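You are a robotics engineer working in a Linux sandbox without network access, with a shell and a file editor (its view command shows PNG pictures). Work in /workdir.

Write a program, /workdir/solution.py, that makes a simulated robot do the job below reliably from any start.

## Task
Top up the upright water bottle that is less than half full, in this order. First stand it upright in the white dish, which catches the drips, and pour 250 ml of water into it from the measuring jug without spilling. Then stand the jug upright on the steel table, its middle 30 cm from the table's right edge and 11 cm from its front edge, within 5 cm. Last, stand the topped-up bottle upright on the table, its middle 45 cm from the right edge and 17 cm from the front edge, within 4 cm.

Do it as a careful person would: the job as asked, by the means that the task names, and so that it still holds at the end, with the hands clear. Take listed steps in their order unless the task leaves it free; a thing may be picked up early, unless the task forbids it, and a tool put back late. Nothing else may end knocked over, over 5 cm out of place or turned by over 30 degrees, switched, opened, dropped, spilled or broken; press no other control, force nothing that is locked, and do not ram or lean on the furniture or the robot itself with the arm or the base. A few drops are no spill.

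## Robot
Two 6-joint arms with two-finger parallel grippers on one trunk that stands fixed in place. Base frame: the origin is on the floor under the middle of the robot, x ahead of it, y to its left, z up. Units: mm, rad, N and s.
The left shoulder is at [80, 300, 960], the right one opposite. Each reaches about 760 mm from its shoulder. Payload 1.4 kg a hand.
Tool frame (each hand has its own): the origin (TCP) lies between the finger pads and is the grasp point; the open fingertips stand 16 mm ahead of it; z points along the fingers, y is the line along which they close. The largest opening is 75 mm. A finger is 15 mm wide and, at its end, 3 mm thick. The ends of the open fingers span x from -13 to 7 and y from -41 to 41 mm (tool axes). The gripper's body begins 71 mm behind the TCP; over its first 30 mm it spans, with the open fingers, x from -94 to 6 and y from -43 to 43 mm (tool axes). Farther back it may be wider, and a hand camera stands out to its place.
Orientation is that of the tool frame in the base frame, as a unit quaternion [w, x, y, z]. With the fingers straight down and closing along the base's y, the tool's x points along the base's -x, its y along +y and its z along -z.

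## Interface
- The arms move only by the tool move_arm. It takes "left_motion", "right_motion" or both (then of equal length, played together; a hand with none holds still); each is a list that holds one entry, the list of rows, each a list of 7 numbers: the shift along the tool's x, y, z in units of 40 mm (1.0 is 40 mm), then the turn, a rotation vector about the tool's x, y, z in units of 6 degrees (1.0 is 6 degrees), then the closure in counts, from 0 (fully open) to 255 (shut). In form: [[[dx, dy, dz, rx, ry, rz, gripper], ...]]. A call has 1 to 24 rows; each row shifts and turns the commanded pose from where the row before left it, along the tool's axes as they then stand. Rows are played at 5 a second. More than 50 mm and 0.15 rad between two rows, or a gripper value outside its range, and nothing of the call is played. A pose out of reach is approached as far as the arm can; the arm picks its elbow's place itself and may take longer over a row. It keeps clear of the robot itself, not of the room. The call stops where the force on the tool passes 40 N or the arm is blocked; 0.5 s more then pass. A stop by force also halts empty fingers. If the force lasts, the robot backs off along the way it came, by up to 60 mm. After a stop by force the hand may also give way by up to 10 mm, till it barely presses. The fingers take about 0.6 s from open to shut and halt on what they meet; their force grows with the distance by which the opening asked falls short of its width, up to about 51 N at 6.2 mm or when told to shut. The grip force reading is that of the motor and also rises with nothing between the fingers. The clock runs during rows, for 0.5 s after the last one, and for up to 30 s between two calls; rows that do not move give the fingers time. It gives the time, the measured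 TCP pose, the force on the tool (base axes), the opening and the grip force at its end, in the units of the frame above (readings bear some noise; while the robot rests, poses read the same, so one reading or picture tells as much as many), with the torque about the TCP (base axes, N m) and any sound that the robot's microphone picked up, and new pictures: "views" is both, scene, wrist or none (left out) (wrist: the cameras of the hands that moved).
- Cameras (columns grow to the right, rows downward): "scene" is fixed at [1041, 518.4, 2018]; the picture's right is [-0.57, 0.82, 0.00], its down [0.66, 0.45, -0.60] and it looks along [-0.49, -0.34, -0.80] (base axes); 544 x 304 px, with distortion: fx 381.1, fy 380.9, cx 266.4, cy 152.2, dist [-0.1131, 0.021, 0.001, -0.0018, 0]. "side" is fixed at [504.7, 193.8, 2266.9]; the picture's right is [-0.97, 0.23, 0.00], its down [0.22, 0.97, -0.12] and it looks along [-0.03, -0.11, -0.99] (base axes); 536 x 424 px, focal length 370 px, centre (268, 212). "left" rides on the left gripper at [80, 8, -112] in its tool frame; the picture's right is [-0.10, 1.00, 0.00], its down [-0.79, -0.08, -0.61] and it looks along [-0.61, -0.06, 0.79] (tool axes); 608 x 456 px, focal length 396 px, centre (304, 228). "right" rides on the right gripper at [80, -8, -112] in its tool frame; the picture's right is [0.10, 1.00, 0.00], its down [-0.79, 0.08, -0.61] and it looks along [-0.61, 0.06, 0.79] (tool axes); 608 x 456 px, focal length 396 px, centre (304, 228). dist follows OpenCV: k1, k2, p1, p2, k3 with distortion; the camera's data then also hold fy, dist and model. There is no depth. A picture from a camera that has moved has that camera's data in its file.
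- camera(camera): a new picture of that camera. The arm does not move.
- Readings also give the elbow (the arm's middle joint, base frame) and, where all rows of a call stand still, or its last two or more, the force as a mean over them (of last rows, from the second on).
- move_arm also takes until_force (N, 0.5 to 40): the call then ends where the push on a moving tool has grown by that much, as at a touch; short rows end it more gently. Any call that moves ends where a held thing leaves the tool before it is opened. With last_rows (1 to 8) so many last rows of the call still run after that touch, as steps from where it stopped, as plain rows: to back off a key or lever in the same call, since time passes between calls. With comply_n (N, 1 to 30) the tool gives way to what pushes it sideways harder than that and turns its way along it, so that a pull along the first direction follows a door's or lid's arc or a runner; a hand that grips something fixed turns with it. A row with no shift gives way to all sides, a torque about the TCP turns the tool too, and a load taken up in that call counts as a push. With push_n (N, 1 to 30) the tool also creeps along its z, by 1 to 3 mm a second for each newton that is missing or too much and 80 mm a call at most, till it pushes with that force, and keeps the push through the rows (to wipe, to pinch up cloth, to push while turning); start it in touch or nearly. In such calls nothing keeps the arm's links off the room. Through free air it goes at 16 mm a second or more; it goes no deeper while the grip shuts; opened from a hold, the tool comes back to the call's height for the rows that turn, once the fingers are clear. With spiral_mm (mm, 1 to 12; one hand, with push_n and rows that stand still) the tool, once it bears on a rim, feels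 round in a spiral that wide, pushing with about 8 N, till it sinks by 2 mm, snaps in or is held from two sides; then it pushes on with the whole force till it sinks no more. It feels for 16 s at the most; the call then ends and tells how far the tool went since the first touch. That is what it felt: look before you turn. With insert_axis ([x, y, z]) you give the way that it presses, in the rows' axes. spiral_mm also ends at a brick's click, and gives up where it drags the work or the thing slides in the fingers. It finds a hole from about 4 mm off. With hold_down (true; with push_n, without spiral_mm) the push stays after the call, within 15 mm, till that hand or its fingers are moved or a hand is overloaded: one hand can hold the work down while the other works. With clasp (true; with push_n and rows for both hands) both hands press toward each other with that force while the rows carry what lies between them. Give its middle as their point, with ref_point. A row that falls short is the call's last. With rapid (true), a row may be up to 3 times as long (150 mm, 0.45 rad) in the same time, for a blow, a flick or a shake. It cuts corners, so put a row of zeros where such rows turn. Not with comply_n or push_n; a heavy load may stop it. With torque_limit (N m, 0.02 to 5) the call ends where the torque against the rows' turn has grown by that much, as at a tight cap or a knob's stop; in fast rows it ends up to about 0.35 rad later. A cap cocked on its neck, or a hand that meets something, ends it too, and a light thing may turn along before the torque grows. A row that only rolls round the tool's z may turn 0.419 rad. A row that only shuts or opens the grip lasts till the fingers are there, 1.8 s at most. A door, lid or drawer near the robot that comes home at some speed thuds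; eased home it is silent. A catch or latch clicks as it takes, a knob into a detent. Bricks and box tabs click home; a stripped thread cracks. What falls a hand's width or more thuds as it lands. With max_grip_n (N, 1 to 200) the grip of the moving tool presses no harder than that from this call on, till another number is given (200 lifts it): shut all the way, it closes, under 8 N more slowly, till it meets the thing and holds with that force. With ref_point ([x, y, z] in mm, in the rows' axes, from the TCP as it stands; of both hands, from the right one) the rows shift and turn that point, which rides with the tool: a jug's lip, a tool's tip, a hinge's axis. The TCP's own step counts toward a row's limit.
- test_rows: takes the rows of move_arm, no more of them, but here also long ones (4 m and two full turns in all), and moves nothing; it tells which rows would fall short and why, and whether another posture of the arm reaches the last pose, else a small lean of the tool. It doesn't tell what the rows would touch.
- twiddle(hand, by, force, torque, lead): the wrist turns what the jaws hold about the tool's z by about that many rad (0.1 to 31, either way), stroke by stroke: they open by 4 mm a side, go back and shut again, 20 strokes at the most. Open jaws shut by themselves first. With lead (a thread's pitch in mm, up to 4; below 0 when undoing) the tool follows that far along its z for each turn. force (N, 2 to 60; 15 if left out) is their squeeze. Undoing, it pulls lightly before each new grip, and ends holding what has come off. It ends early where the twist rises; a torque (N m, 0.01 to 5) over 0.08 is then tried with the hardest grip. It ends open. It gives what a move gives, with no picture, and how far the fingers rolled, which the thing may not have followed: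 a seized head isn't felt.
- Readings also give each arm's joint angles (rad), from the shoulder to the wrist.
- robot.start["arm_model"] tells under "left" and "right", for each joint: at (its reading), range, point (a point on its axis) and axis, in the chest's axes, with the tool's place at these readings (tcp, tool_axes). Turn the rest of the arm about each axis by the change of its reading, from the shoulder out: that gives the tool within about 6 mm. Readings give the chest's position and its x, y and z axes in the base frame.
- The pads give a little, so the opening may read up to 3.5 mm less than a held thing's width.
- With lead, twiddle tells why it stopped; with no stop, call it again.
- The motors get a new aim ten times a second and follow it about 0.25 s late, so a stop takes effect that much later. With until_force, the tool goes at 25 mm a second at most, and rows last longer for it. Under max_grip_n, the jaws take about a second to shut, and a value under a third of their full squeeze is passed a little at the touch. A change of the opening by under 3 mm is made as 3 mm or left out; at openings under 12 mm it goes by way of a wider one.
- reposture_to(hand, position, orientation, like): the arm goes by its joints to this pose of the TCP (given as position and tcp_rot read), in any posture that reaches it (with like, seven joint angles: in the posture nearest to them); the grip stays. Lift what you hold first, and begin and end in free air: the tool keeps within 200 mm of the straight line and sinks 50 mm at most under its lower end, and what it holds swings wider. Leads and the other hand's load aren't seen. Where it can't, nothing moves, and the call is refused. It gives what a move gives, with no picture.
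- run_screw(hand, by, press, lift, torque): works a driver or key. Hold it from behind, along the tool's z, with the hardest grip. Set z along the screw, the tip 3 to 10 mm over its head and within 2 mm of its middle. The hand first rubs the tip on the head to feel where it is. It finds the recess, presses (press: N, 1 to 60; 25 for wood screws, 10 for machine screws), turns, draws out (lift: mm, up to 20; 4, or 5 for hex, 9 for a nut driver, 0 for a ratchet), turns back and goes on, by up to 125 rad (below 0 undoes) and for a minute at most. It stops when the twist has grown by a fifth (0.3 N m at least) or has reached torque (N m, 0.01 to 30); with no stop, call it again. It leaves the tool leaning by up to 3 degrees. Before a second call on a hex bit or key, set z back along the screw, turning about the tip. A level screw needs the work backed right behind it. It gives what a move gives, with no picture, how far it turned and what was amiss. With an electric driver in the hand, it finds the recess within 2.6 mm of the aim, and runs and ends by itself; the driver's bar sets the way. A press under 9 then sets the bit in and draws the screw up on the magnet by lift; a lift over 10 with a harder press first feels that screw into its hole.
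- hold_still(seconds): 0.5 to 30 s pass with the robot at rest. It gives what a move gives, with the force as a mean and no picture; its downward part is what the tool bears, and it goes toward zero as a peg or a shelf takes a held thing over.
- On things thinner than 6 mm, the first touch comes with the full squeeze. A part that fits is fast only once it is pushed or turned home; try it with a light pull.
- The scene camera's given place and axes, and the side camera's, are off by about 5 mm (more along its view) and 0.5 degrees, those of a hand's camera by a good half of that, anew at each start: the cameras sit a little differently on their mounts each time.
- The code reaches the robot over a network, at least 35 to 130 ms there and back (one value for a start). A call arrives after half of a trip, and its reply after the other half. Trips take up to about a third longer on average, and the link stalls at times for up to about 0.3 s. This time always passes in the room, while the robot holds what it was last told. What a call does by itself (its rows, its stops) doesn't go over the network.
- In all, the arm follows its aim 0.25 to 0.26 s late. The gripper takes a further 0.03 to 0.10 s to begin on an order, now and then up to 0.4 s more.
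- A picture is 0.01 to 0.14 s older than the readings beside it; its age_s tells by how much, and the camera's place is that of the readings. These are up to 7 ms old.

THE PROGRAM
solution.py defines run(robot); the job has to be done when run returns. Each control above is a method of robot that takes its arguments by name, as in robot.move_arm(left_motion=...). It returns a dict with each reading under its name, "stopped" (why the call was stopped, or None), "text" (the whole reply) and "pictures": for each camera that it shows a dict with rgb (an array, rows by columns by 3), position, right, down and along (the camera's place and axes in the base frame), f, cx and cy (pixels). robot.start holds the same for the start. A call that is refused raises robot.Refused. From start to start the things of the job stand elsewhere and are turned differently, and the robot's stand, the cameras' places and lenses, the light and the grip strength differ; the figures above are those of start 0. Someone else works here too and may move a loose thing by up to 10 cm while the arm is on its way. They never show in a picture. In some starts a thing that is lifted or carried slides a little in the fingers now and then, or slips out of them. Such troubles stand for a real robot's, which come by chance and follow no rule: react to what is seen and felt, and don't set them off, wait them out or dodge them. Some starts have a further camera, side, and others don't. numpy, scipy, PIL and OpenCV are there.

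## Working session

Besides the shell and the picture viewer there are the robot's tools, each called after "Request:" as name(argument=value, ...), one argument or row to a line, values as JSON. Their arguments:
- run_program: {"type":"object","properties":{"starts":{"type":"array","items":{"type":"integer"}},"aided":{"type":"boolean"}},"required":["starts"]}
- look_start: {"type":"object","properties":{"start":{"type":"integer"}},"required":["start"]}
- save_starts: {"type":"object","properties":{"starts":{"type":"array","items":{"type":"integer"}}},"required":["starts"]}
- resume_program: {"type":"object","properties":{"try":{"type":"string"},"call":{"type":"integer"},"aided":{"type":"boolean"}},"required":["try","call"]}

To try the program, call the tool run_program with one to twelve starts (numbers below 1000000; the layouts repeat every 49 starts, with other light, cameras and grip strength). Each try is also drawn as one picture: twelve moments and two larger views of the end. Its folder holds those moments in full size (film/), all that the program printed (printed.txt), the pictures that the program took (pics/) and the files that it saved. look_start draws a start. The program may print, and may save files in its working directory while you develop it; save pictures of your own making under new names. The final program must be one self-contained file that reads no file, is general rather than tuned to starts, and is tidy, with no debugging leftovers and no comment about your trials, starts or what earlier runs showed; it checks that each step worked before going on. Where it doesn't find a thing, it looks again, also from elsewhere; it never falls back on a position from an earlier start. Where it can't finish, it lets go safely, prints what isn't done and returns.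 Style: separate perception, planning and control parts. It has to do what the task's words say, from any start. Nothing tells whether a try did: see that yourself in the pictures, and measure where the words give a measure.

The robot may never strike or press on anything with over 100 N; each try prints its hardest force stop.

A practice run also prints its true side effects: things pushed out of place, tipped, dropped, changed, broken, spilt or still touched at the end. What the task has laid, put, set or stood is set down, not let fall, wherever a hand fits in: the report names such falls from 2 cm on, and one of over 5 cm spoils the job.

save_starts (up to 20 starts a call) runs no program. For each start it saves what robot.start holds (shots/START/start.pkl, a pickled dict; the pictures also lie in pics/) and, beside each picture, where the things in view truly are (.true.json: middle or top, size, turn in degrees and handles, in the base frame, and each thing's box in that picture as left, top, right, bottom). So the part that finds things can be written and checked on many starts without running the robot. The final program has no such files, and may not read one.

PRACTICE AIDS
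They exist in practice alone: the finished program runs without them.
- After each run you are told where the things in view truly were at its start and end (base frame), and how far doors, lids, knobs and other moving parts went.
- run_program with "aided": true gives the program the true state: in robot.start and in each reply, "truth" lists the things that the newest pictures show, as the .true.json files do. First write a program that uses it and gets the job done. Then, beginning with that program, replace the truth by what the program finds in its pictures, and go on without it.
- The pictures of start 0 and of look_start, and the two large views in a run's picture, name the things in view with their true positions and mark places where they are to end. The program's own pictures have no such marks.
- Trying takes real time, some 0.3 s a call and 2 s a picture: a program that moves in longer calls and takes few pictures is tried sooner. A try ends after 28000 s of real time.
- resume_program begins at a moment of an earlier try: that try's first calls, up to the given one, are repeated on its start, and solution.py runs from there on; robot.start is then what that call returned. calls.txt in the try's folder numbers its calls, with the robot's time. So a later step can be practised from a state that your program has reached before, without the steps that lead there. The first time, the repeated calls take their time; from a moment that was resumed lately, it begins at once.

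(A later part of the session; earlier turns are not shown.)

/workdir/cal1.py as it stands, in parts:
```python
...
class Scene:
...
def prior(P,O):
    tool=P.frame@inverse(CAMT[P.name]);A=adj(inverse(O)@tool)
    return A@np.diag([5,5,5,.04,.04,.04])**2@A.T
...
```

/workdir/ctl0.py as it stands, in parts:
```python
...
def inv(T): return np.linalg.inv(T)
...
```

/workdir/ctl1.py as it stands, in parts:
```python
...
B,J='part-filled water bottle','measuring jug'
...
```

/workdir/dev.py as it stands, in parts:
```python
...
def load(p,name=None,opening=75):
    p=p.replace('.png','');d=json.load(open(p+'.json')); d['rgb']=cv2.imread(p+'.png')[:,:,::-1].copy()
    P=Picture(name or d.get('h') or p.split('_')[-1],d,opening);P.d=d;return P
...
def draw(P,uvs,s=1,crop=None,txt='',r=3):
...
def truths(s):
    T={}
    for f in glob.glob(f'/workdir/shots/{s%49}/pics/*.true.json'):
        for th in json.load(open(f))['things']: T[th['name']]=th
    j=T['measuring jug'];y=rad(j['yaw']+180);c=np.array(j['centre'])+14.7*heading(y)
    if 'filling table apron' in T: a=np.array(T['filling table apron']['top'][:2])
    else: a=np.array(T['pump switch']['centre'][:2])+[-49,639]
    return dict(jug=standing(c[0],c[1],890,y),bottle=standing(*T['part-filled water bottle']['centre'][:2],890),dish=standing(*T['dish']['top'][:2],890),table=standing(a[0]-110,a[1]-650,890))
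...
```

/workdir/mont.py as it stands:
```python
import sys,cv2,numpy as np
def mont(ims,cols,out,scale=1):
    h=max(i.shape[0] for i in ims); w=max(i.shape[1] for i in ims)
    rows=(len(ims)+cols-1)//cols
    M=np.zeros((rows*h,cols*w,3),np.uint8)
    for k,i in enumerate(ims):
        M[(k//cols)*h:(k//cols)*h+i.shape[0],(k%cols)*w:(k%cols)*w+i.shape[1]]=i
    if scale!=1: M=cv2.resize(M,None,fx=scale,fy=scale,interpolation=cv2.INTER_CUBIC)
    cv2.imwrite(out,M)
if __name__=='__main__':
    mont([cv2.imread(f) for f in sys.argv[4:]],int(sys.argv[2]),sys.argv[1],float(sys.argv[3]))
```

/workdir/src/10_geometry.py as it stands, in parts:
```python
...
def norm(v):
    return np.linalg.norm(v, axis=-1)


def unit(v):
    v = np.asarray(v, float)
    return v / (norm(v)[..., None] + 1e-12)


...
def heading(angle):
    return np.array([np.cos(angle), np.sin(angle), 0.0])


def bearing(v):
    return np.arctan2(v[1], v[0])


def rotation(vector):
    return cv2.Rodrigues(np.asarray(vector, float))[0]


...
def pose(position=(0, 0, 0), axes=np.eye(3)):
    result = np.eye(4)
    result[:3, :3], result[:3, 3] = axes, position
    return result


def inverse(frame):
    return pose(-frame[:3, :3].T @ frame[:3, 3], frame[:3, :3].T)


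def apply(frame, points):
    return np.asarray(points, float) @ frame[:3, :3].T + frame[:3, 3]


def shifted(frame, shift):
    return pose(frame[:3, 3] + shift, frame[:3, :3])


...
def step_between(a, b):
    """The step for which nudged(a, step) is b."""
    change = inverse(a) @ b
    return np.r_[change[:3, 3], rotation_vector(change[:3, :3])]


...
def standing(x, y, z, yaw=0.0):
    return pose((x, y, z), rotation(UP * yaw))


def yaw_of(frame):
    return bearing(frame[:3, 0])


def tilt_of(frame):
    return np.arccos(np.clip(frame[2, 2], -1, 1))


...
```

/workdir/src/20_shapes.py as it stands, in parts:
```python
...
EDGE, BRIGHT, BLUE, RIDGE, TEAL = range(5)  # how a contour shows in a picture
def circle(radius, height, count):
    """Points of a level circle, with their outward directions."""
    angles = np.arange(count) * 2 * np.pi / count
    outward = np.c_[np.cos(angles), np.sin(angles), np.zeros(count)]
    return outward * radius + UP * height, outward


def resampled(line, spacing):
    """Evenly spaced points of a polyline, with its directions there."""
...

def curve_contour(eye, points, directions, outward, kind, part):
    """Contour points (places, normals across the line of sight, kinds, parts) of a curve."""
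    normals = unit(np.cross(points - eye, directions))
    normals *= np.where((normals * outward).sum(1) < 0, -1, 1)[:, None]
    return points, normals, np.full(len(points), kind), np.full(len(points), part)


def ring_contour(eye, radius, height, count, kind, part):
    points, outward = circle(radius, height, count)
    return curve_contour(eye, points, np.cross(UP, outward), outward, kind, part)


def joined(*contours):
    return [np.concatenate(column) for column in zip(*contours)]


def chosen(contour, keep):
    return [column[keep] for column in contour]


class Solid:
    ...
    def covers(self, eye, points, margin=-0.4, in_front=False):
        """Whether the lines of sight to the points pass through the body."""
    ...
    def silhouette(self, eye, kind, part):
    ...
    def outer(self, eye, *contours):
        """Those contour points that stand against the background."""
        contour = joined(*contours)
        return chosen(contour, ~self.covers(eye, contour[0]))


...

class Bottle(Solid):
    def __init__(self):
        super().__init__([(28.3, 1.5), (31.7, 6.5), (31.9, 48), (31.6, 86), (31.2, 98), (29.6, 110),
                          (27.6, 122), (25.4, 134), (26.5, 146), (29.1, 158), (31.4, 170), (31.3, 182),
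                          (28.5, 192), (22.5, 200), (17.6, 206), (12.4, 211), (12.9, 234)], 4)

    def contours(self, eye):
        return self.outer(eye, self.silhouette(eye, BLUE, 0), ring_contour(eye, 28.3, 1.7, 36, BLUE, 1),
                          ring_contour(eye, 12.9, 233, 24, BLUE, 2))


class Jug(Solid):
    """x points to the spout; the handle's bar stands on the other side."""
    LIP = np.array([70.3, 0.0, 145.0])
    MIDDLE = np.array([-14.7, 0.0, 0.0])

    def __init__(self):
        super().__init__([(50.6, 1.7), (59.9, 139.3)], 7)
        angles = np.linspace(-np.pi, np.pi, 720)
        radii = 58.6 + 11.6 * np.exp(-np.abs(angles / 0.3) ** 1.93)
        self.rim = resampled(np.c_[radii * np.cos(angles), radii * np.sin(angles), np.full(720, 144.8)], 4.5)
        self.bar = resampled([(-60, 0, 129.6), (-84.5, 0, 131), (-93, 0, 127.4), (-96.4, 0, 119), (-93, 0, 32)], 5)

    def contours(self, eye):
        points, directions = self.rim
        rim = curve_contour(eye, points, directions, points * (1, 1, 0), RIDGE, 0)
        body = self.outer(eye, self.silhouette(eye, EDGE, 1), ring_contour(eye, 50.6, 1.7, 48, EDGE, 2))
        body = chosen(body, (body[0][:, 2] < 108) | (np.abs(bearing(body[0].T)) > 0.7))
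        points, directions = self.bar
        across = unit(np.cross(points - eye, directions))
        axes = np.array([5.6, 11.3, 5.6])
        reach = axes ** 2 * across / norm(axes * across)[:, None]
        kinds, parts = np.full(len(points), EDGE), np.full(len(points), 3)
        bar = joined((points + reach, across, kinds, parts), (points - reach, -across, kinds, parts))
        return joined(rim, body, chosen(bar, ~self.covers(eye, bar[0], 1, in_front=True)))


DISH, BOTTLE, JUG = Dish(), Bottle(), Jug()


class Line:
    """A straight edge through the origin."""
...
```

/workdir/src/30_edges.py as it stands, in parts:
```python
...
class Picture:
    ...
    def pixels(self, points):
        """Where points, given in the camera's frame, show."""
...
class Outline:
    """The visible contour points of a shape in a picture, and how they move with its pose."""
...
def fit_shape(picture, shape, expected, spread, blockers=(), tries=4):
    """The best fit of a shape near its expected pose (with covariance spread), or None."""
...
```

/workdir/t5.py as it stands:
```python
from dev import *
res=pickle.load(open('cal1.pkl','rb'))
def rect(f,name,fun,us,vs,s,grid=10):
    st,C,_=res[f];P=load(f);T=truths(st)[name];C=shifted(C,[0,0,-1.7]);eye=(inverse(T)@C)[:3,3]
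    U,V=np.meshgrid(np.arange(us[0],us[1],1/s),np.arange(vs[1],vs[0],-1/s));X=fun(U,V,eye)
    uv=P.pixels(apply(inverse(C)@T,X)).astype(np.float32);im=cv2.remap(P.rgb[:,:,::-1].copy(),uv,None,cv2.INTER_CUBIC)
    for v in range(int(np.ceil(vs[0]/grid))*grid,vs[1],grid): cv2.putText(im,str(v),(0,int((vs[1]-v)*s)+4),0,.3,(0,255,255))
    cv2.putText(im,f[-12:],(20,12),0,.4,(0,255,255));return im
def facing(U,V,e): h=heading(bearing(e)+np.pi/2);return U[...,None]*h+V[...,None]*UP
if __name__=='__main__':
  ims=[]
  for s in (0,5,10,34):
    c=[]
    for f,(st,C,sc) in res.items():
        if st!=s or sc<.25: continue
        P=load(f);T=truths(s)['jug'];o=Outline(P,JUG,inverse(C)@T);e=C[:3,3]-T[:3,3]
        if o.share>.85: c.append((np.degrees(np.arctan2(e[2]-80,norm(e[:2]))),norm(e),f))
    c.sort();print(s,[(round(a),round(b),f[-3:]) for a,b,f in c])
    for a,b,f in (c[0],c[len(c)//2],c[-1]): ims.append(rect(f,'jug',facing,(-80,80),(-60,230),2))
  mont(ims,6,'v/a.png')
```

View /workdir/v/a.png

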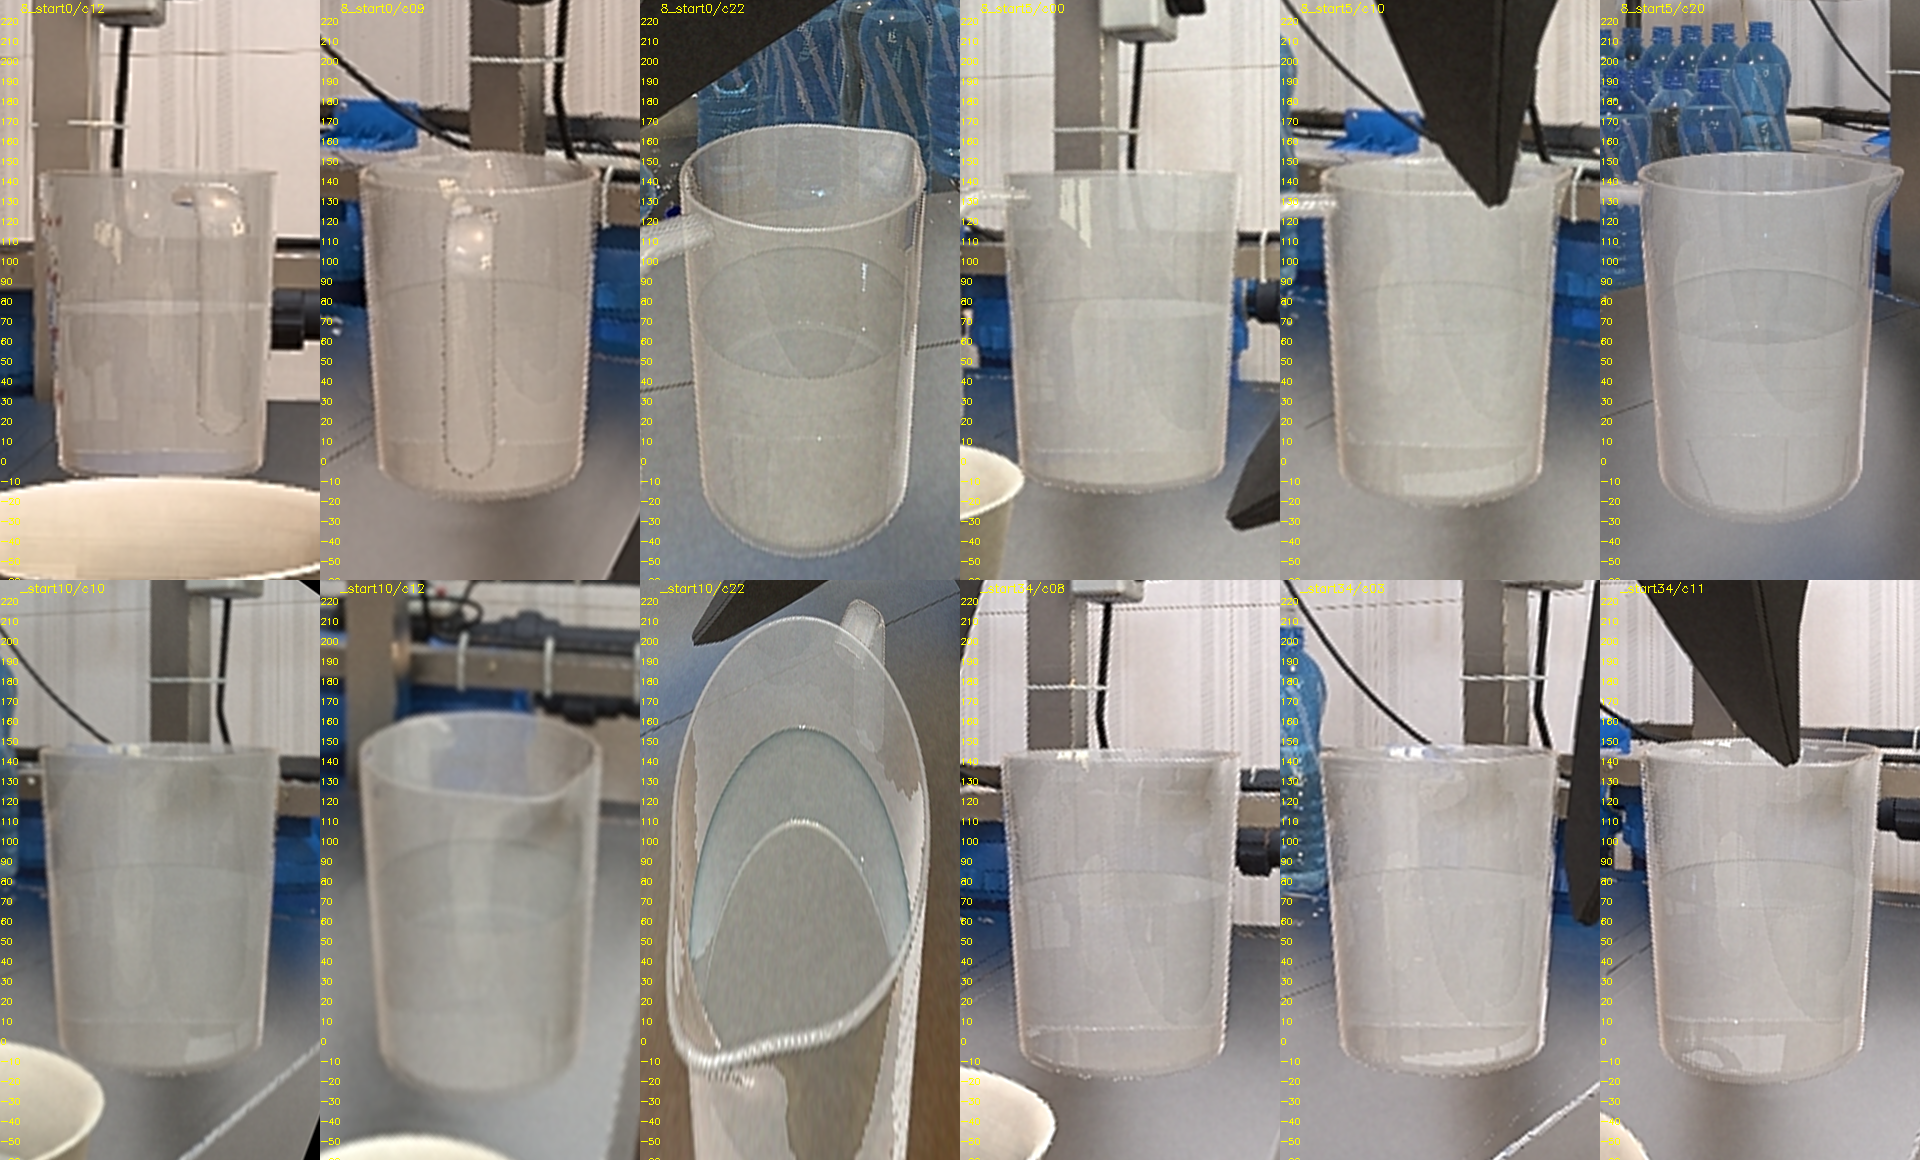

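```bash
cd /workdir; cat > t6.py <<'E'
from t5 import *
ims=[]
for s in (0,5,10,34):
    c=[]
    for f,(st,C,sc) in res.items():
        if st!=s or sc<.25: continue
        P=load(f);T=truths(s)['bottle'];o=Outline(P,BOTTLE,inverse(C)@T);e=C[:3,3]-T[:3,3]
        if o.share>.8 and norm(e)<480: c.append((np.degrees(np.arctan2(e[2]-80,norm(e[:2]))),norm(e),f))
    c.sort();print(s,[(round(a),round(b),f[-3:]) for a,b,f in c])
    for a,b,f in (c[0],c[len(c)//3],c[2*len(c)//3],c[-1]): ims.append(rect(f,'bottle',facing,(-40,40),(-10,170),3))
mont(ims,8,'v/a.png')
# pictures that see the right edge
c=[]
for f,(st,C,sc) in res.items():
    P=load(f);T=truths(st)['table'];o=Outline(P,Line((0,0,0),(300,0,0)),inverse(C)@T)
    if o.share>.6: c.append((norm(C[:3,3]-T[:3,3]-[100,0,0]),f))
c.sort();print(c[:10]);ims=[]
for d,f in c[:6]:
    st,C,_=res[f];C=shifted(C,[0,0,-1.7]);P=load(f);T=truths(st)['table'];ims.append(draw(P,[Outline(P,Line((0,0,0),(300,0,0)),inverse(C)@T).pixels[::3],Outline(P,Line((0,0,0),(0,600,0)),inverse(C)@T).pixels[::3]],txt=f[-12:]))
mont(ims,3,'v/b.png')
E
timeout 200 python3 t6.py
```

```text
0 [(4, 409, 'c19'), (8, 355, 'c01'), (9, 364, 'c05'), (25, 439, 'c09'), (32, 474, 'c07'), (33, 476, 'c02')]
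5 [(10, 477, 'c25'), (24, 424, 'c05'), (31, 441, 'c01'), (35, 395, 'c04'), (38, 480, 'c07'), (42, 396, 'c09')]
10 [(31, 413, 'c05'), (37, 452, 'c25'), (37, 401, 'c01'), (41, 408, 'c08'), (48, 426, 'c07')]
34 [(13, 467, 'c03'), (15, 425, 'c01'), (17, 461, 'c04'), (31, 474, 'c10')]
[(np.float64(484.6324677513974), 'runs/008_start34/c20'), (np.float64(524.6142799459433), 'runs/008_start0/c17'), (np.float64(599.3950617155521), 'runs/008_start5/c20'), (np.float64(626.1831874397267), 'runs/008_start10/c23'), (np.float64(738.2596359532629), 'runs/008_start10/c11'), (np.float64(805.5820917440406), 'runs/008_start5/c00'), (np.float64(807.0264590913929), 'runs/008_start34/c11'), (np.float64(816.6339808591414), 'runs/008_start10/c02'), (np.float64(841.5559006593701), 'runs/008_start34/c07'), (np.float64(843.5844554615634), 'runs/008_start10/c10')]
```

View /workdir/v/a.png

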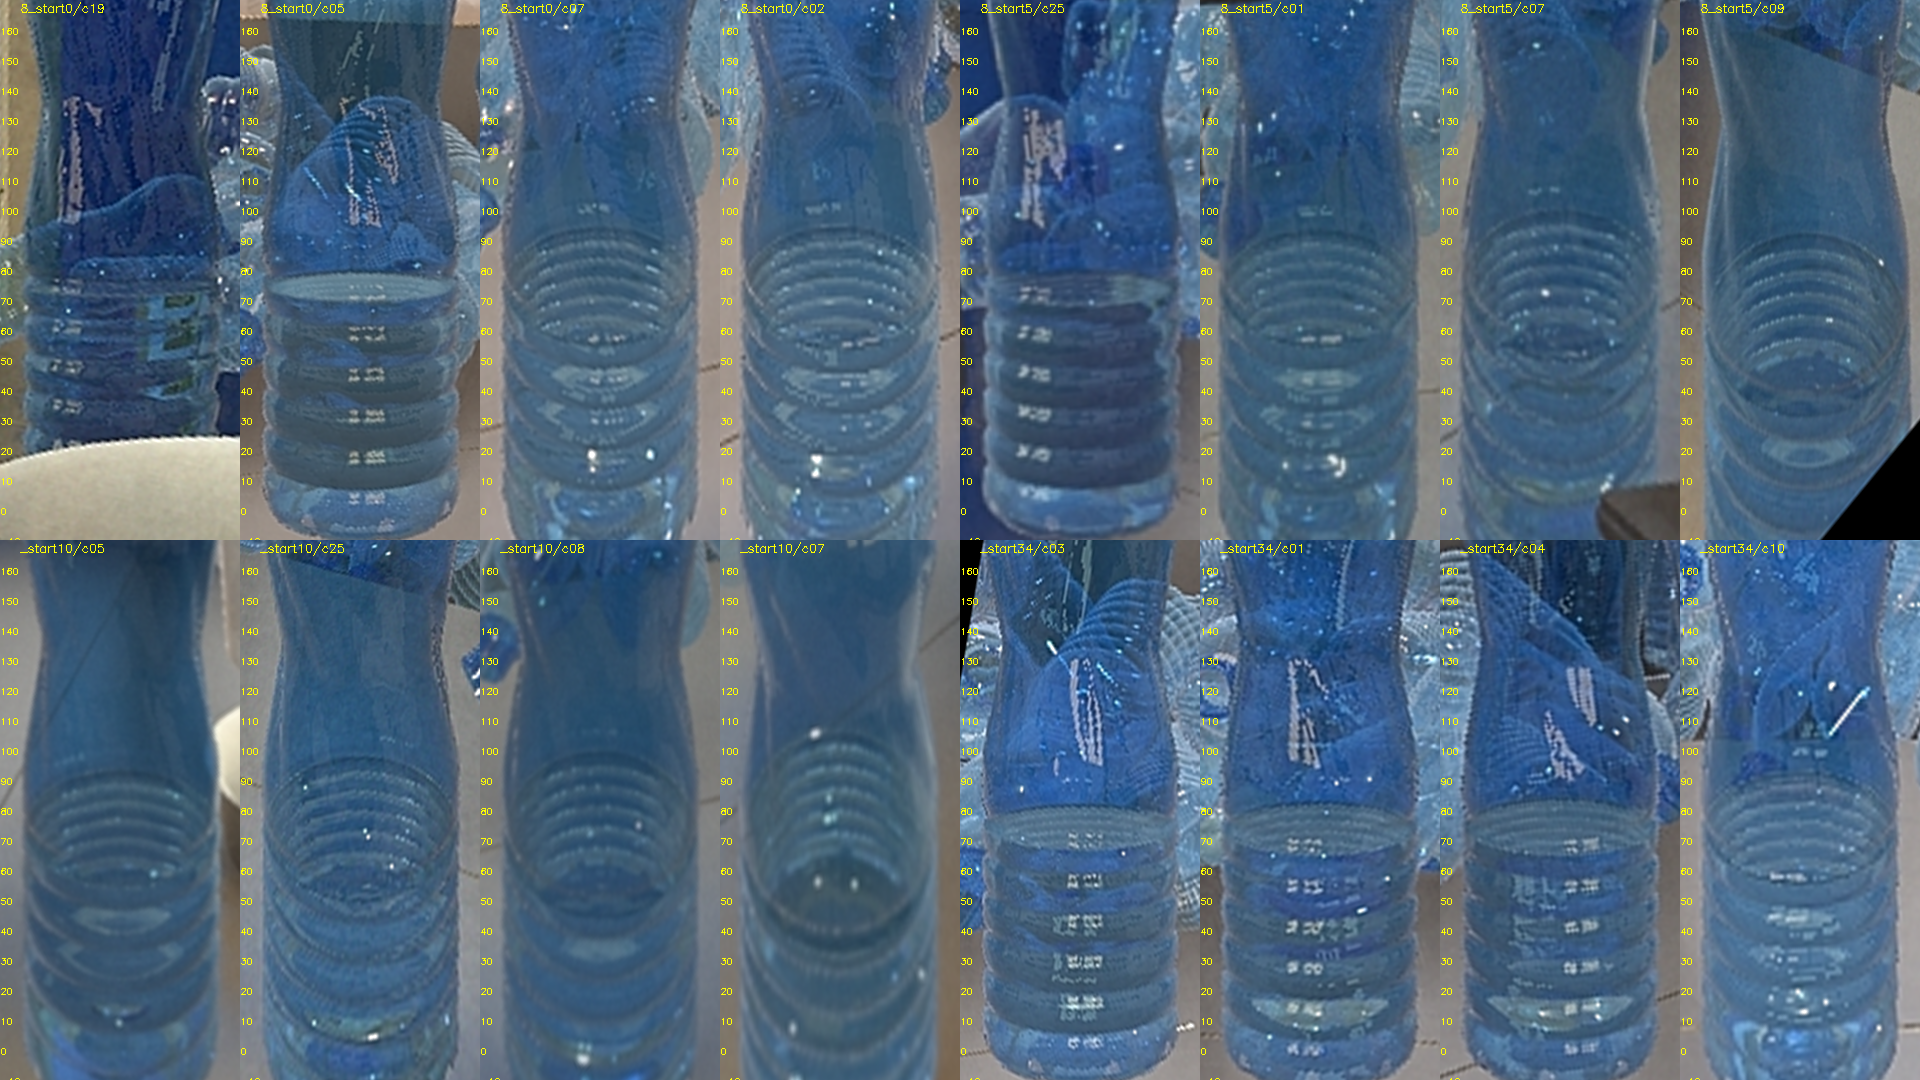

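View /workdir/v/b.png

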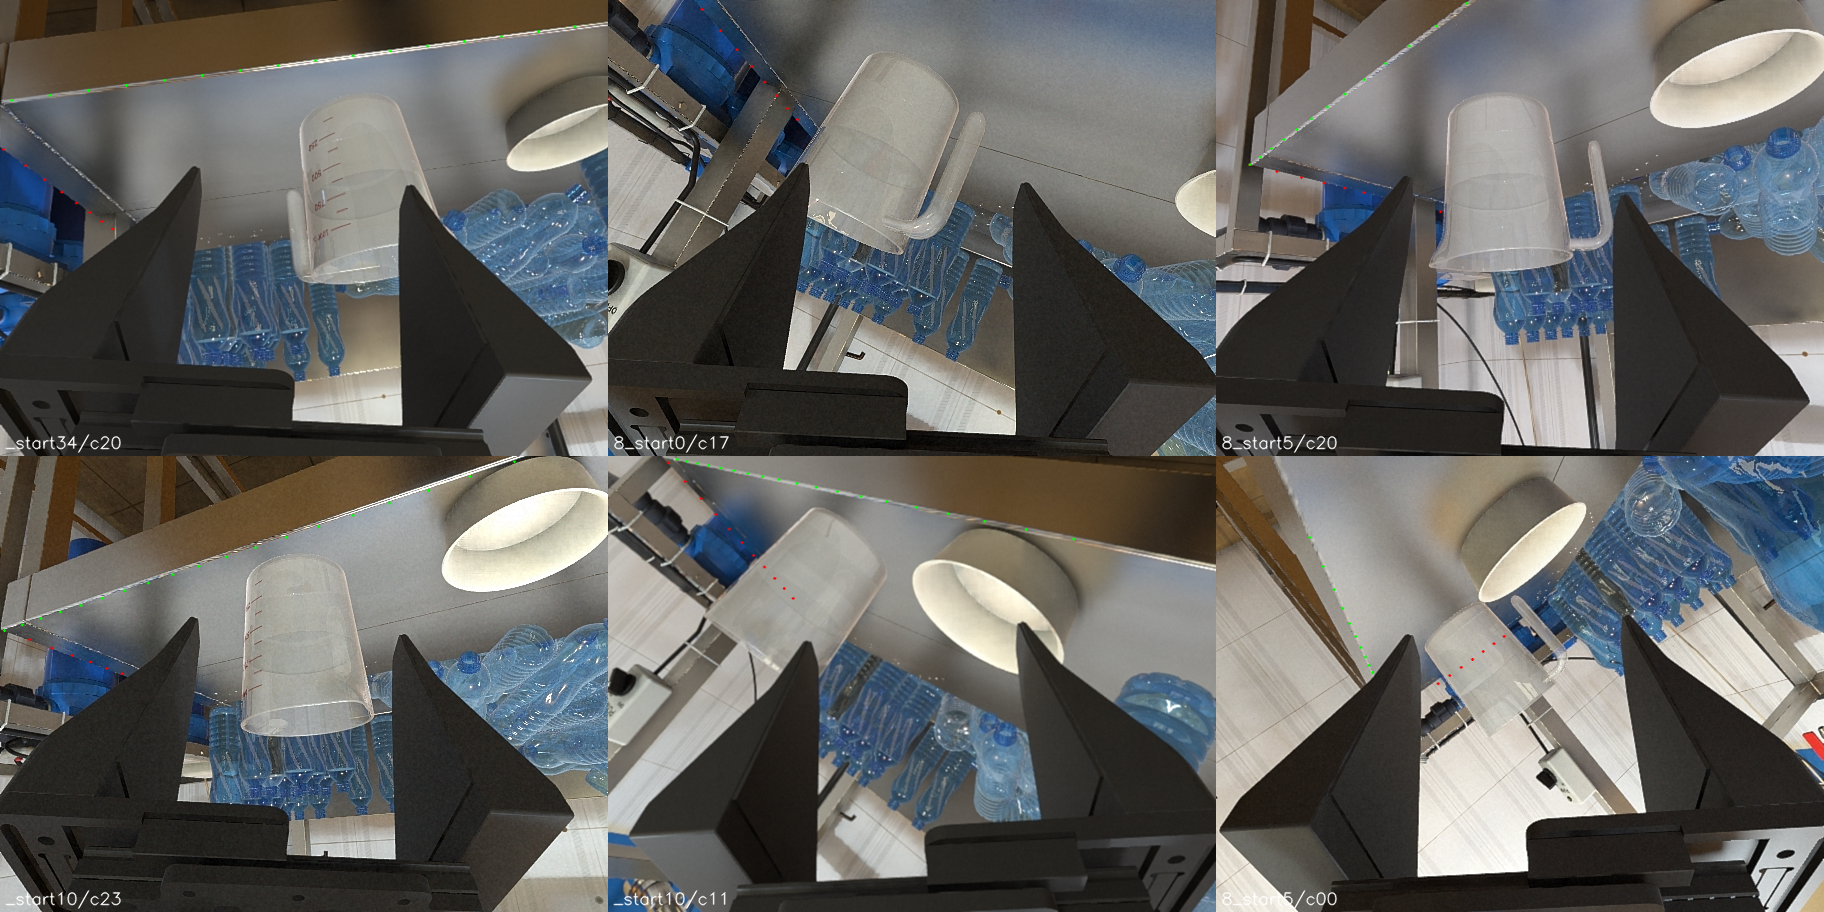

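```bash
cd /workdir; cat > t7.py <<'E'
from t5 import *
def top(P,C,T,s=1.2,txt=''):
    U,V=np.meshgrid(np.arange(250,-100,-1/s),np.arange(380,-70,-1/s));X=np.stack([V,U,0*U],-1)
    uv=P.pixels(apply(inverse(C)@T,X)).astype(np.float32);im=cv2.remap(P.rgb[:,:,::-1].copy(),uv,None,cv2.INTER_CUBIC)
    for x in range(0,380,20): cv2.circle(im,(int(250*s),int((380-x)*s)),1,(0,0,255),-1)
    for y in range(0,250,20): cv2.circle(im,(int((250-y)*s),int(380*s)),1,(0,255,0),-1)
    cv2.putText(im,txt,(5,15),0,.5,(0,255,255));return im
ims=[]
for f in ['runs/008_start34/c20','runs/008_start0/c17','runs/008_start5/c20','runs/008_start10/c23']:
    st,C,_=res[f];ims.append(top(load(f),shifted(C,[0,0,-1.7]),truths(st)['table'],txt=f[-12:]))
for s in (0,1,2,3):
    f=glob.glob(f'shots/{s}/pics/*side.png')[0];P=load(f,'side');ims.append(top(P,P.frame,truths(s)['table'],txt=f'side {s}'))
mont(ims,4,'v/a.png')
E
timeout 200 python3 t7.py
```

```text
(no output)
```

View /workdir/v/a.png

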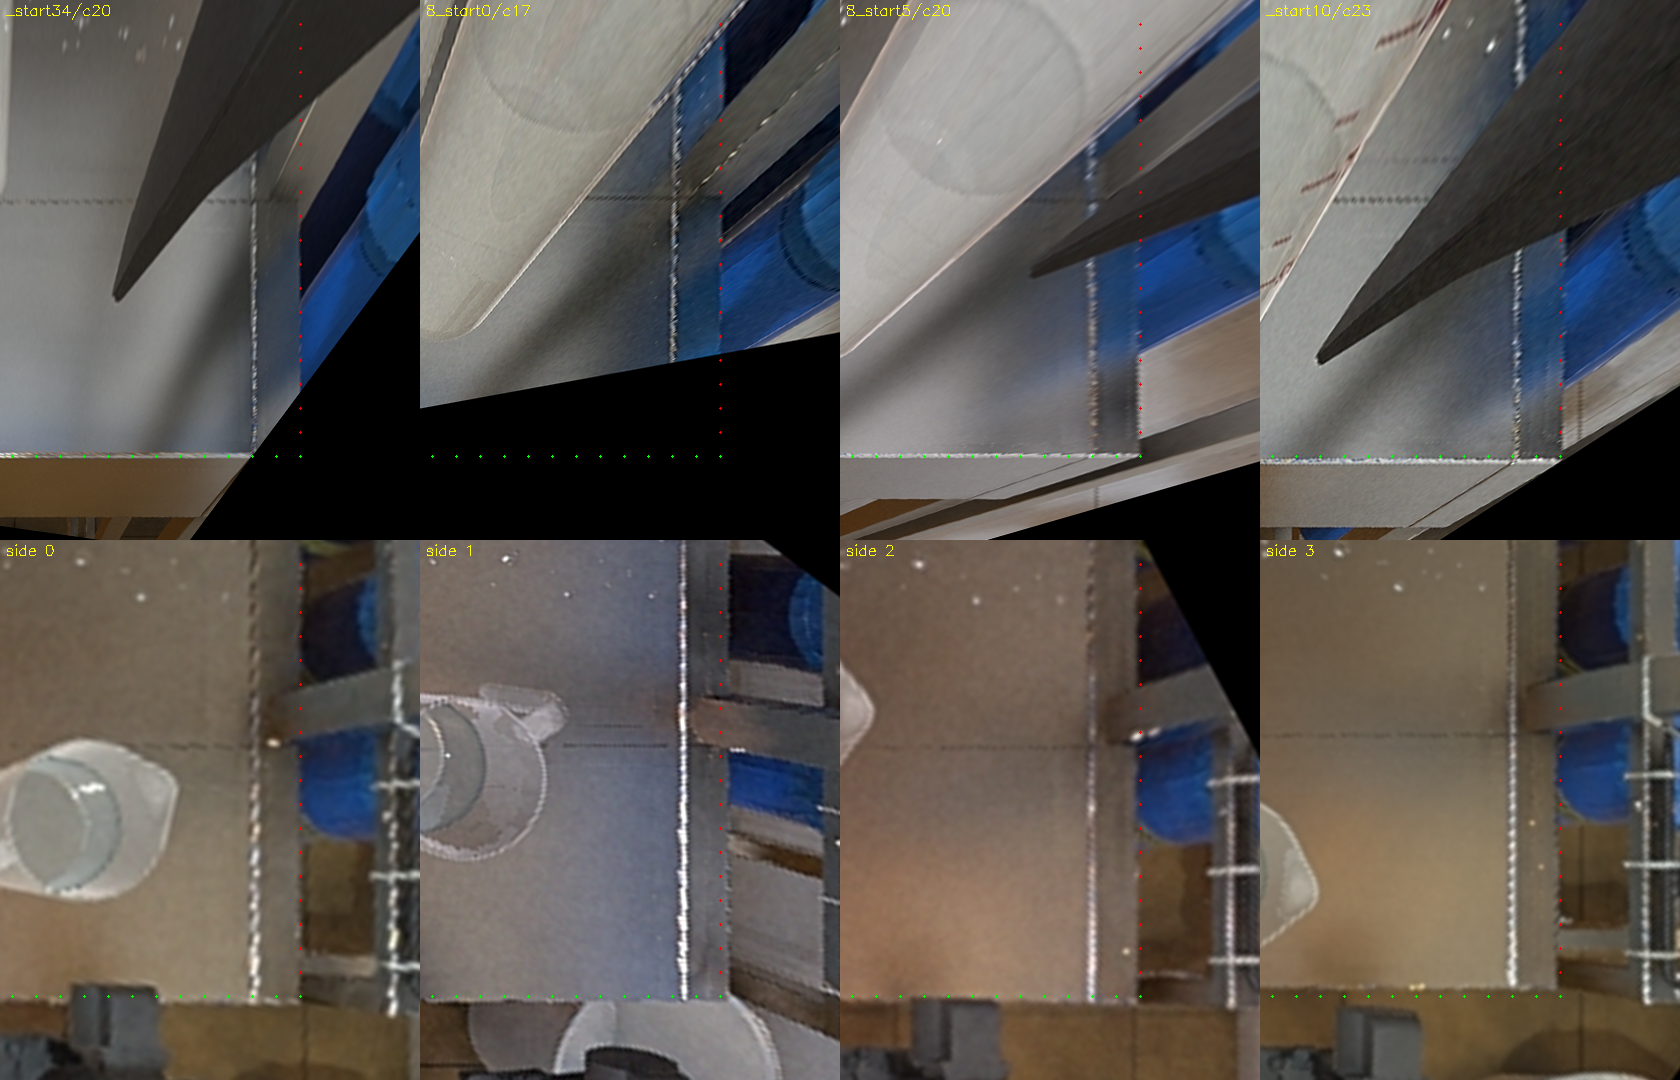

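```bash
cd /workdir
cat > t8.py <<'E'
from dev import *
from cal1 import prior,Scene
L=json.load(open('runs/015_start14/log.json'))
fs=sorted(glob.glob('runs/015_start14/pics/*left.png'))
P=load(fs[2]);B=standing(561,-17,894);sc=Scene(dict(bottle=np.eye(4),dish=standing(-2,1,-4)),dict(bottle=BOTTLE,dish=DISH))
F=fit_shape(P,sc,inverse(P.frame)@B,prior(P,B),tries=8);C=B@inverse(F.frame);print(F.score,step_between(P.frame,C),C[:3,3])
eye=F.frame
def rect(P,C,T,us,vs,s):
    eye=(inverse(T)@C)[:3,3];U,V=np.meshgrid(np.arange(us[0],us[1],1/s),np.arange(vs[1],vs[0],-1/s));h=heading(bearing(eye)+np.pi/2);X=U[...,None]*h+V[...,None]*UP
    uv=P.pixels(apply(inverse(C)@T,X)).astype(np.float32);im=cv2.remap(P.rgb[:,:,::-1].copy(),uv,None,cv2.INTER_CUBIC)
    for r,z in BOTTLE.samples:
        for sg in(-1,1): cv2.circle(im,(int((sg*r-us[0])*s),int((vs[1]-z)*s)),1,(0,0,255),-1)
    for v in range(vs[0],vs[1],5): cv2.putText(im,str(v),(0,int((vs[1]-v)*s)+4),0,.35,(0,255,255))
    return im
a=rect(P,C,B,(-40,40),(160,270),8)
b=draw(P,[Outline(P,sc,F.frame).pixels],2,crop=(60,0,500,240))
mont([a,b],2,'v/a.png');pickle.dump(C,open('v/C15.pkl','wb'))
E
timeout 100 python3 t8.py
```

```text
0.3161287011187834 [-0.46 -0.39  0.5   0.02  0.01  0.02] [ 319.36   22.83 1137.81]
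```

View /workdir/v/a.png

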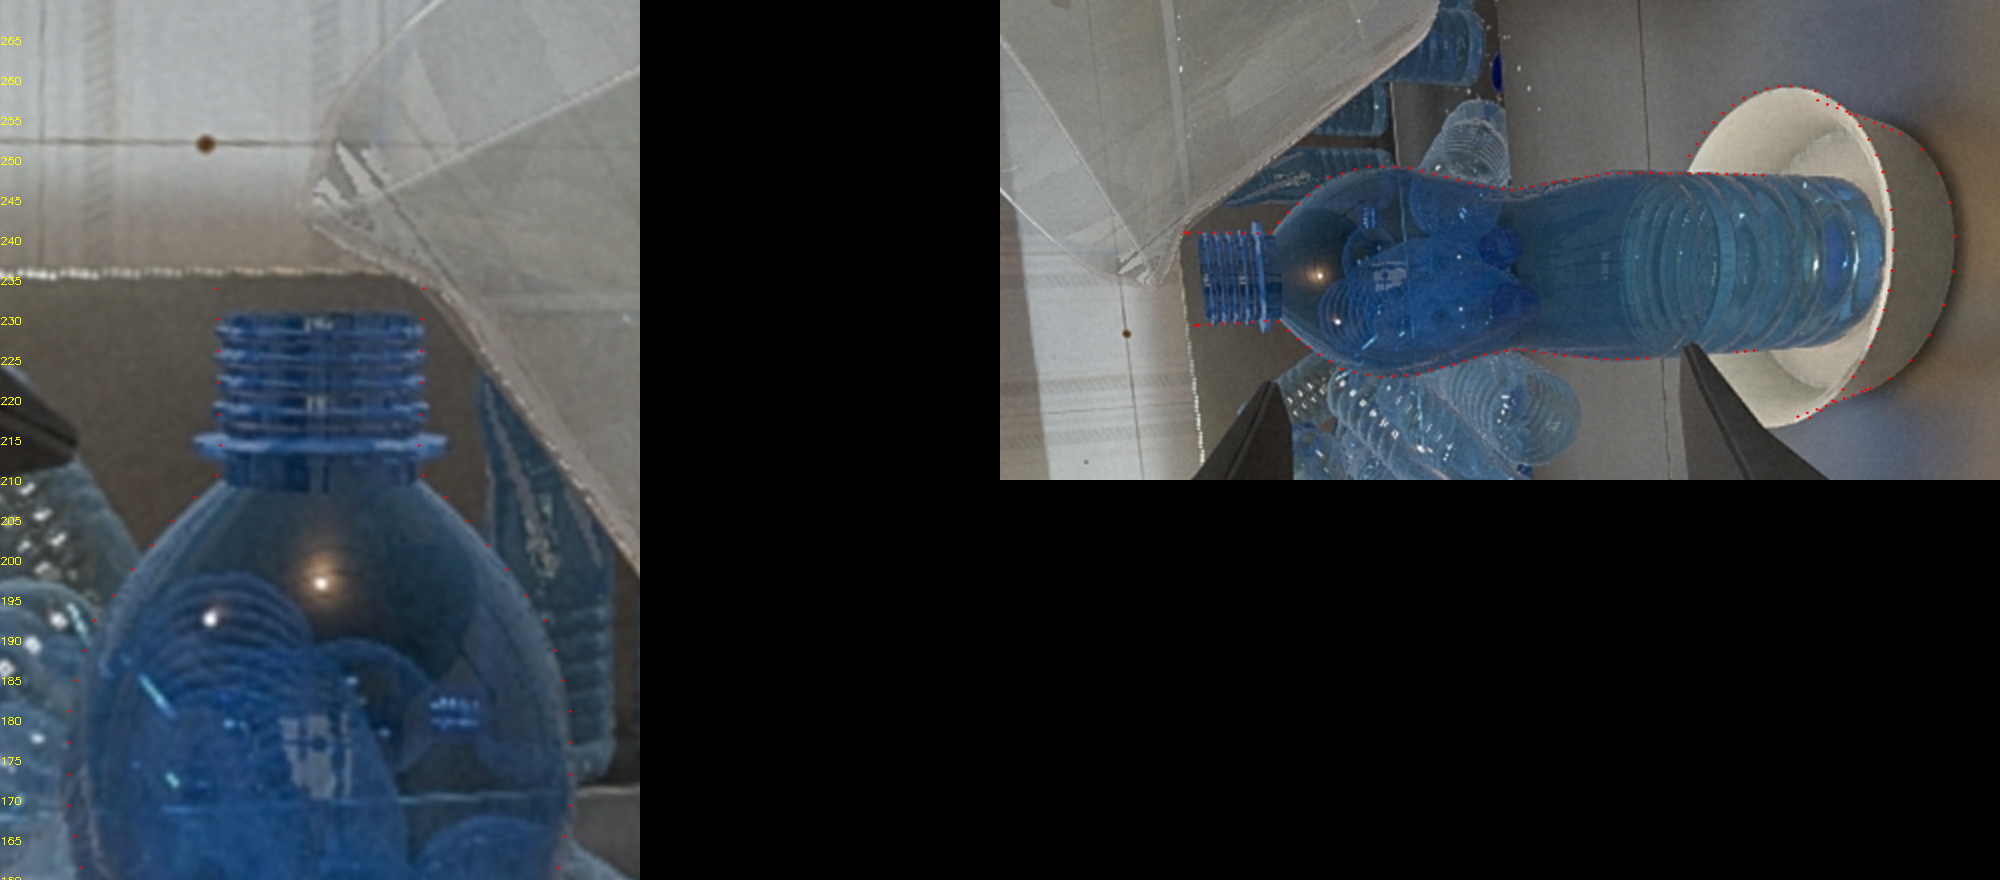

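```bash
cd /workdir; python3 - <<'E'
s=open('src/20_shapes.py').read()
i=s.index('class Bottle(Solid)');j=s.index('DISH, BOTTLE, JUG =')
new='''class Bottle(Solid):
    MOUTH = np.array([0.0, 0.0, 232.5])

    def __init__(self):
        super().__init__([(28.3, 1.5), (31.7, 6.5), (31.9, 48), (31.6, 86), (31.2, 98), (29.6, 110),
                          (27.6, 122), (25.4, 134), (26.5, 146), (29.1, 158), (31.4, 170), (31.3, 182),
                          (28.5, 192), (22.5, 200), (17.6, 206), (12.2, 211), (12.9, 220), (12.6, 232)], 4)

    def contours(self, eye):
        return self.outer(eye, self.silhouette(eye, BLUE, 0), ring_contour(eye, 28.3, 1.2, 36, BLUE, 1),
                          ring_contour(eye, 12.6, 232.5, 32, BLUE, 2))


class Jug(Solid):
    """x points to the spout; the handle's bar stands on the other side."""
    LIP = np.array([70.3, 0.0, 144.8])
    MIDDLE = np.array([-14.7, 0.0, 0.0])

    def __init__(self, z0=122, power=1.2):
        super().__init__([(50.6, 1.7), (59.9, 139.3)], 7)
        angles = np.linspace(-np.pi, np.pi, 361)
        outward = np.c_[np.cos(angles), np.sin(angles), 0 * angles]
        spout = 11.6 * np.exp(-np.abs(angles / 0.3) ** 1.93)
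        self.rim = resampled(outward * (58.6 + spout)[:, None] + UP * 144.8, 4.5)
        heights = np.r_[8:112:7, 112:143:3][:, None]
        radii = 50.5 + 0.0675 * heights + spout * np.clip((heights - z0) / (144.8 - z0), 0, 1) ** power
        self.wall = outward * radii[..., None] + UP * heights[..., None]
        self.wall_normals = unit(np.cross(np.gradient(self.wall, axis=1), np.gradient(self.wall, axis=0)))
        self.bar = resampled([(-60, 0, 129.6), (-84.5, 0, 131), (-93, 0, 127.4), (-96.4, 0, 119), (-93, 0, 32)], 5)

    def contours(self, eye):
        points, directions = self.rim
        rim = curve_contour(eye, points, directions, points * (1, 1, 0), RIDGE, 0)
        facing = (self.wall_normals * (self.wall - eye)).sum(-1)
        grazed = np.nonzero(facing[:, 1:] * facing[:, :-1] < 0)
        wall = labelled(self.wall[grazed], self.wall_normals[grazed], EDGE, 1)
        body = self.outer(eye, wall, ring_contour(eye, 50.6, 1.7, 48, EDGE, 2))
        points, directions = self.bar
        across = unit(np.cross(points - eye, directions))
        axes = np.array([5.6, 11.3, 5.6])
        reach = axes ** 2 * across / norm(axes * across)[:, None]
        bar = joined(labelled(points + reach, across, EDGE, 3), labelled(points - reach, -across, EDGE, 3))
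        return joined(rim, body, chosen(bar, ~self.covers(eye, bar[0], 1, in_front=True)))


'''
s=s[:i]+new+s[j:]
s=s.replace('''def curve_contour(eye, points, directions, outward, kind, part):
    """Contour points (places, normals across the line of sight, kinds, parts) of a curve."""
''','''def labelled(points, normals, kind, part):
    """Contour points: places, outward normals across the line of sight, kinds and parts."""
    return points, normals, np.full(len(points), kind), np.full(len(points), part)


def curve_contour(eye, points, directions, outward, kind, part):
''').replace('''    normals *= np.where((normals * outward).sum(1) < 0, -1, 1)[:, None]
    return points, normals, np.full(len(points), kind), np.full(len(points), part)''','''    normals *= np.where((normals * outward).sum(1) < 0, -1, 1)[:, None]
    return labelled(points, normals, kind, part)''').replace('''[keep]
        return points, normals, np.full(len(points), kind), np.full(len(points), part)''','''[keep]
        return labelled(points, normals, kind, part)''')
open('src/20_shapes.py','w').write(s)
E
cat > t9.py <<'E'
from dev import *
from cal1 import prior,Scene
from scipy.optimize import least_squares
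L=json.load(open('runs/015_start14/log.json'))
fs=sorted(glob.glob('runs/015_start14/pics/*left.png'))[2:]
P=load(fs[0]);B=standing(561,-16.5,894);sc=Scene(dict(bottle=np.eye(4),dish=standing(-2,.5,-4)),dict(bottle=BOTTLE,dish=DISH))
F=fit_shape(P,sc,inverse(P.frame)@B,prior(P,B),tries=8);C=B@inverse(F.frame);print(F.score,step_between(P.frame,C),C[:3,3])
Fb=fit_shape(P,BOTTLE,F.frame,np.diag([3,3,3,.02,.02,.001])**2);Fd=fit_shape(P,DISH,F.frame@standing(-2,.5,-4),np.diag([3,3,3,.02,.02,.001])**2,[(BOTTLE,F.frame)])
print((C@Fb.frame)[:3,3],apply(C@Fb.frame,BOTTLE.MOUTH),(C@Fd.frame)[:3,3],Fb.score,Fd.score)
def truejug(t):
    def M(x): return pose(x[:3],rotation(UP*x[3])@rotation([0,x[4],0])@rotation([x[5],0,0]))
    def r(x):
        T=M(x);return np.r_[apply(T,[-14.7,0,72.3])-t['centre'],apply(T,[-95,0,83])-t['handles'][0],np.degrees(tilt_of(T))-t['tilt'],np.degrees(yaw_of(T))-(t['yaw']+180),x[5]*3]
    s=least_squares(r,np.r_[t['centre'],1.9,.7,0.0]);return M(s.x),s.fun
clk=[55.6,57.4,59.1,60.9,62.7,64.4,66.2,68,69.8,71.5,73.3];ims=[]
for f,c in zip(fs,clk):
    l=min(L,key=lambda l:abs(l['clock']-c));t=[x for x in l['truth'] if x['name']=='measuring jug'][0];Jt,rr=truejug(t)
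    P=load(f);t0=time.time();G=fit_shape(P,JUG,inverse(C)@Jt,np.diag([4,4,4,.04,.04,.04])**2,[(BOTTLE,F.frame)])
    J=C@G.frame;sd=np.sqrt(np.diag(np.linalg.inv(G.information+np.eye(6)*1e-3)))
    print(f[-12:-9],round(G.score,2),round(G.share,2),'true lip',apply(Jt,JUG.LIP),'fit',apply(J,JUG.LIP),'ctr err',apply(J,[-14.7,0,72.3])-t['centre'],np.degrees([tilt_of(J)]),t['tilt'],sd[:3],round(time.time()-t0,2),rr.std().round(2))
    if len(ims)<2 and c in(57.4,62.7): ims.append(draw(P,[Outline(P,JUG,G.frame).pixels,Outline(P,BOTTLE,Fb.frame).pixels],3,crop=(0,0,300,200)))
mont(ims,2,'v/a.png')
E
timeout 100 python3 t9.py
```

```text
0.3164869075079877 [ 3.05  0.86 -2.88  0.02 -0.01  0.01] [ 314.86   24.   1135.9 ]
[560.93 -16.91 894.04] [ 559.7   -16.21 1126.53] [559.53 -15.93 889.44] 0.31428575949930654 0.47220919922139737
047 0.23 0.43 true lip [ 550.95  -22.09 1143.7 ] fit [ 558.98  -23.32 1134.23] ctr err [ 3.59 -3.89 -3.74] [38.09] 36 [0.99 2.41 0.94] 0.28 0.3
050 0.25 0.43 true lip [ 548.33  -23.39 1142.02] fit [ 560.77  -24.01 1133.03] ctr err [ 5.6  -4.   -3.36] [39.87] 38 [1.7  3.81 1.41] 0.32 0.47
053 0.24 0.41 true lip [ 550.48  -21.32 1145.63] fit [ 559.81  -21.96 1138.92] ctr err [ 3.88 -3.23 -2.43] [41.43] 40 [1.69 3.96 1.48] 0.25 0.34
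057 0.16 0.41 true lip [ 571.68  -13.54 1147.95] fit [ 566.73  -10.57 1153.25] ctr err [-2.52  3.29  2.07] [39.65] 42 [2.76 6.69 2.  ] 0.2 0.5
060 0.27 0.39 true lip [ 550.27  -22.8  1147.73] fit [ 560.51  -23.07 1142.43] ctr err [ 4.93 -2.56 -1.21] [45.32] 44 [10.19 23.12  8.19] 0.33 0.39
063 0.17 0.37 true lip [ 550.62  -21.03 1151.7 ] fit [ 556.46  -23.01 1145.41] ctr err [ 1.84 -3.37 -2.58] [47.45] 46 [11.03 25.7  10.22] 0.32 0.4
067 0.2 0.37 true lip [ 552.82  -19.4  1146.94] fit [ 556.7   -21.78 1141.25] ctr err [ 1.54 -3.21 -2.18] [49.12] 48 [ 9.76 23.89  9.45] 0.29 0.47
070 0.14 0.36 true lip [ 577.22  -12.25 1148.39] fit [ 571.19  -16.97 1147.9 ] ctr err [-3.07 -5.05 -4.77] [47.17] 50 [10.8  28.27  4.06] 0.24 0.51
073 0.18 0.36 true lip [ 572.33  -13.88 1147.91] fit [ 557.71  -13.76 1146.67] ctr err [-8.16  1.51 -1.02] [51.46] 52 [ 9.59 26.24  7.22] 0.26 0.43
077 0.11 0.32 true lip [ 577.79  -12.56 1150.18] fit [ 573.45  -16.49 1150.19] ctr err [-2.85 -4.68 -4.17] [51.3] 54 [ 9.87 28.07  5.96] 0.23 0.48
080 0.19 0.32 true lip [ 576.74  -12.71 1151.49] fit [ 564.09  -20.28 1148.67] ctr err [-7.35 -7.42 -5.62] [53.83] 56 [ 8.82 25.    7.25] 0.26 0.59
```

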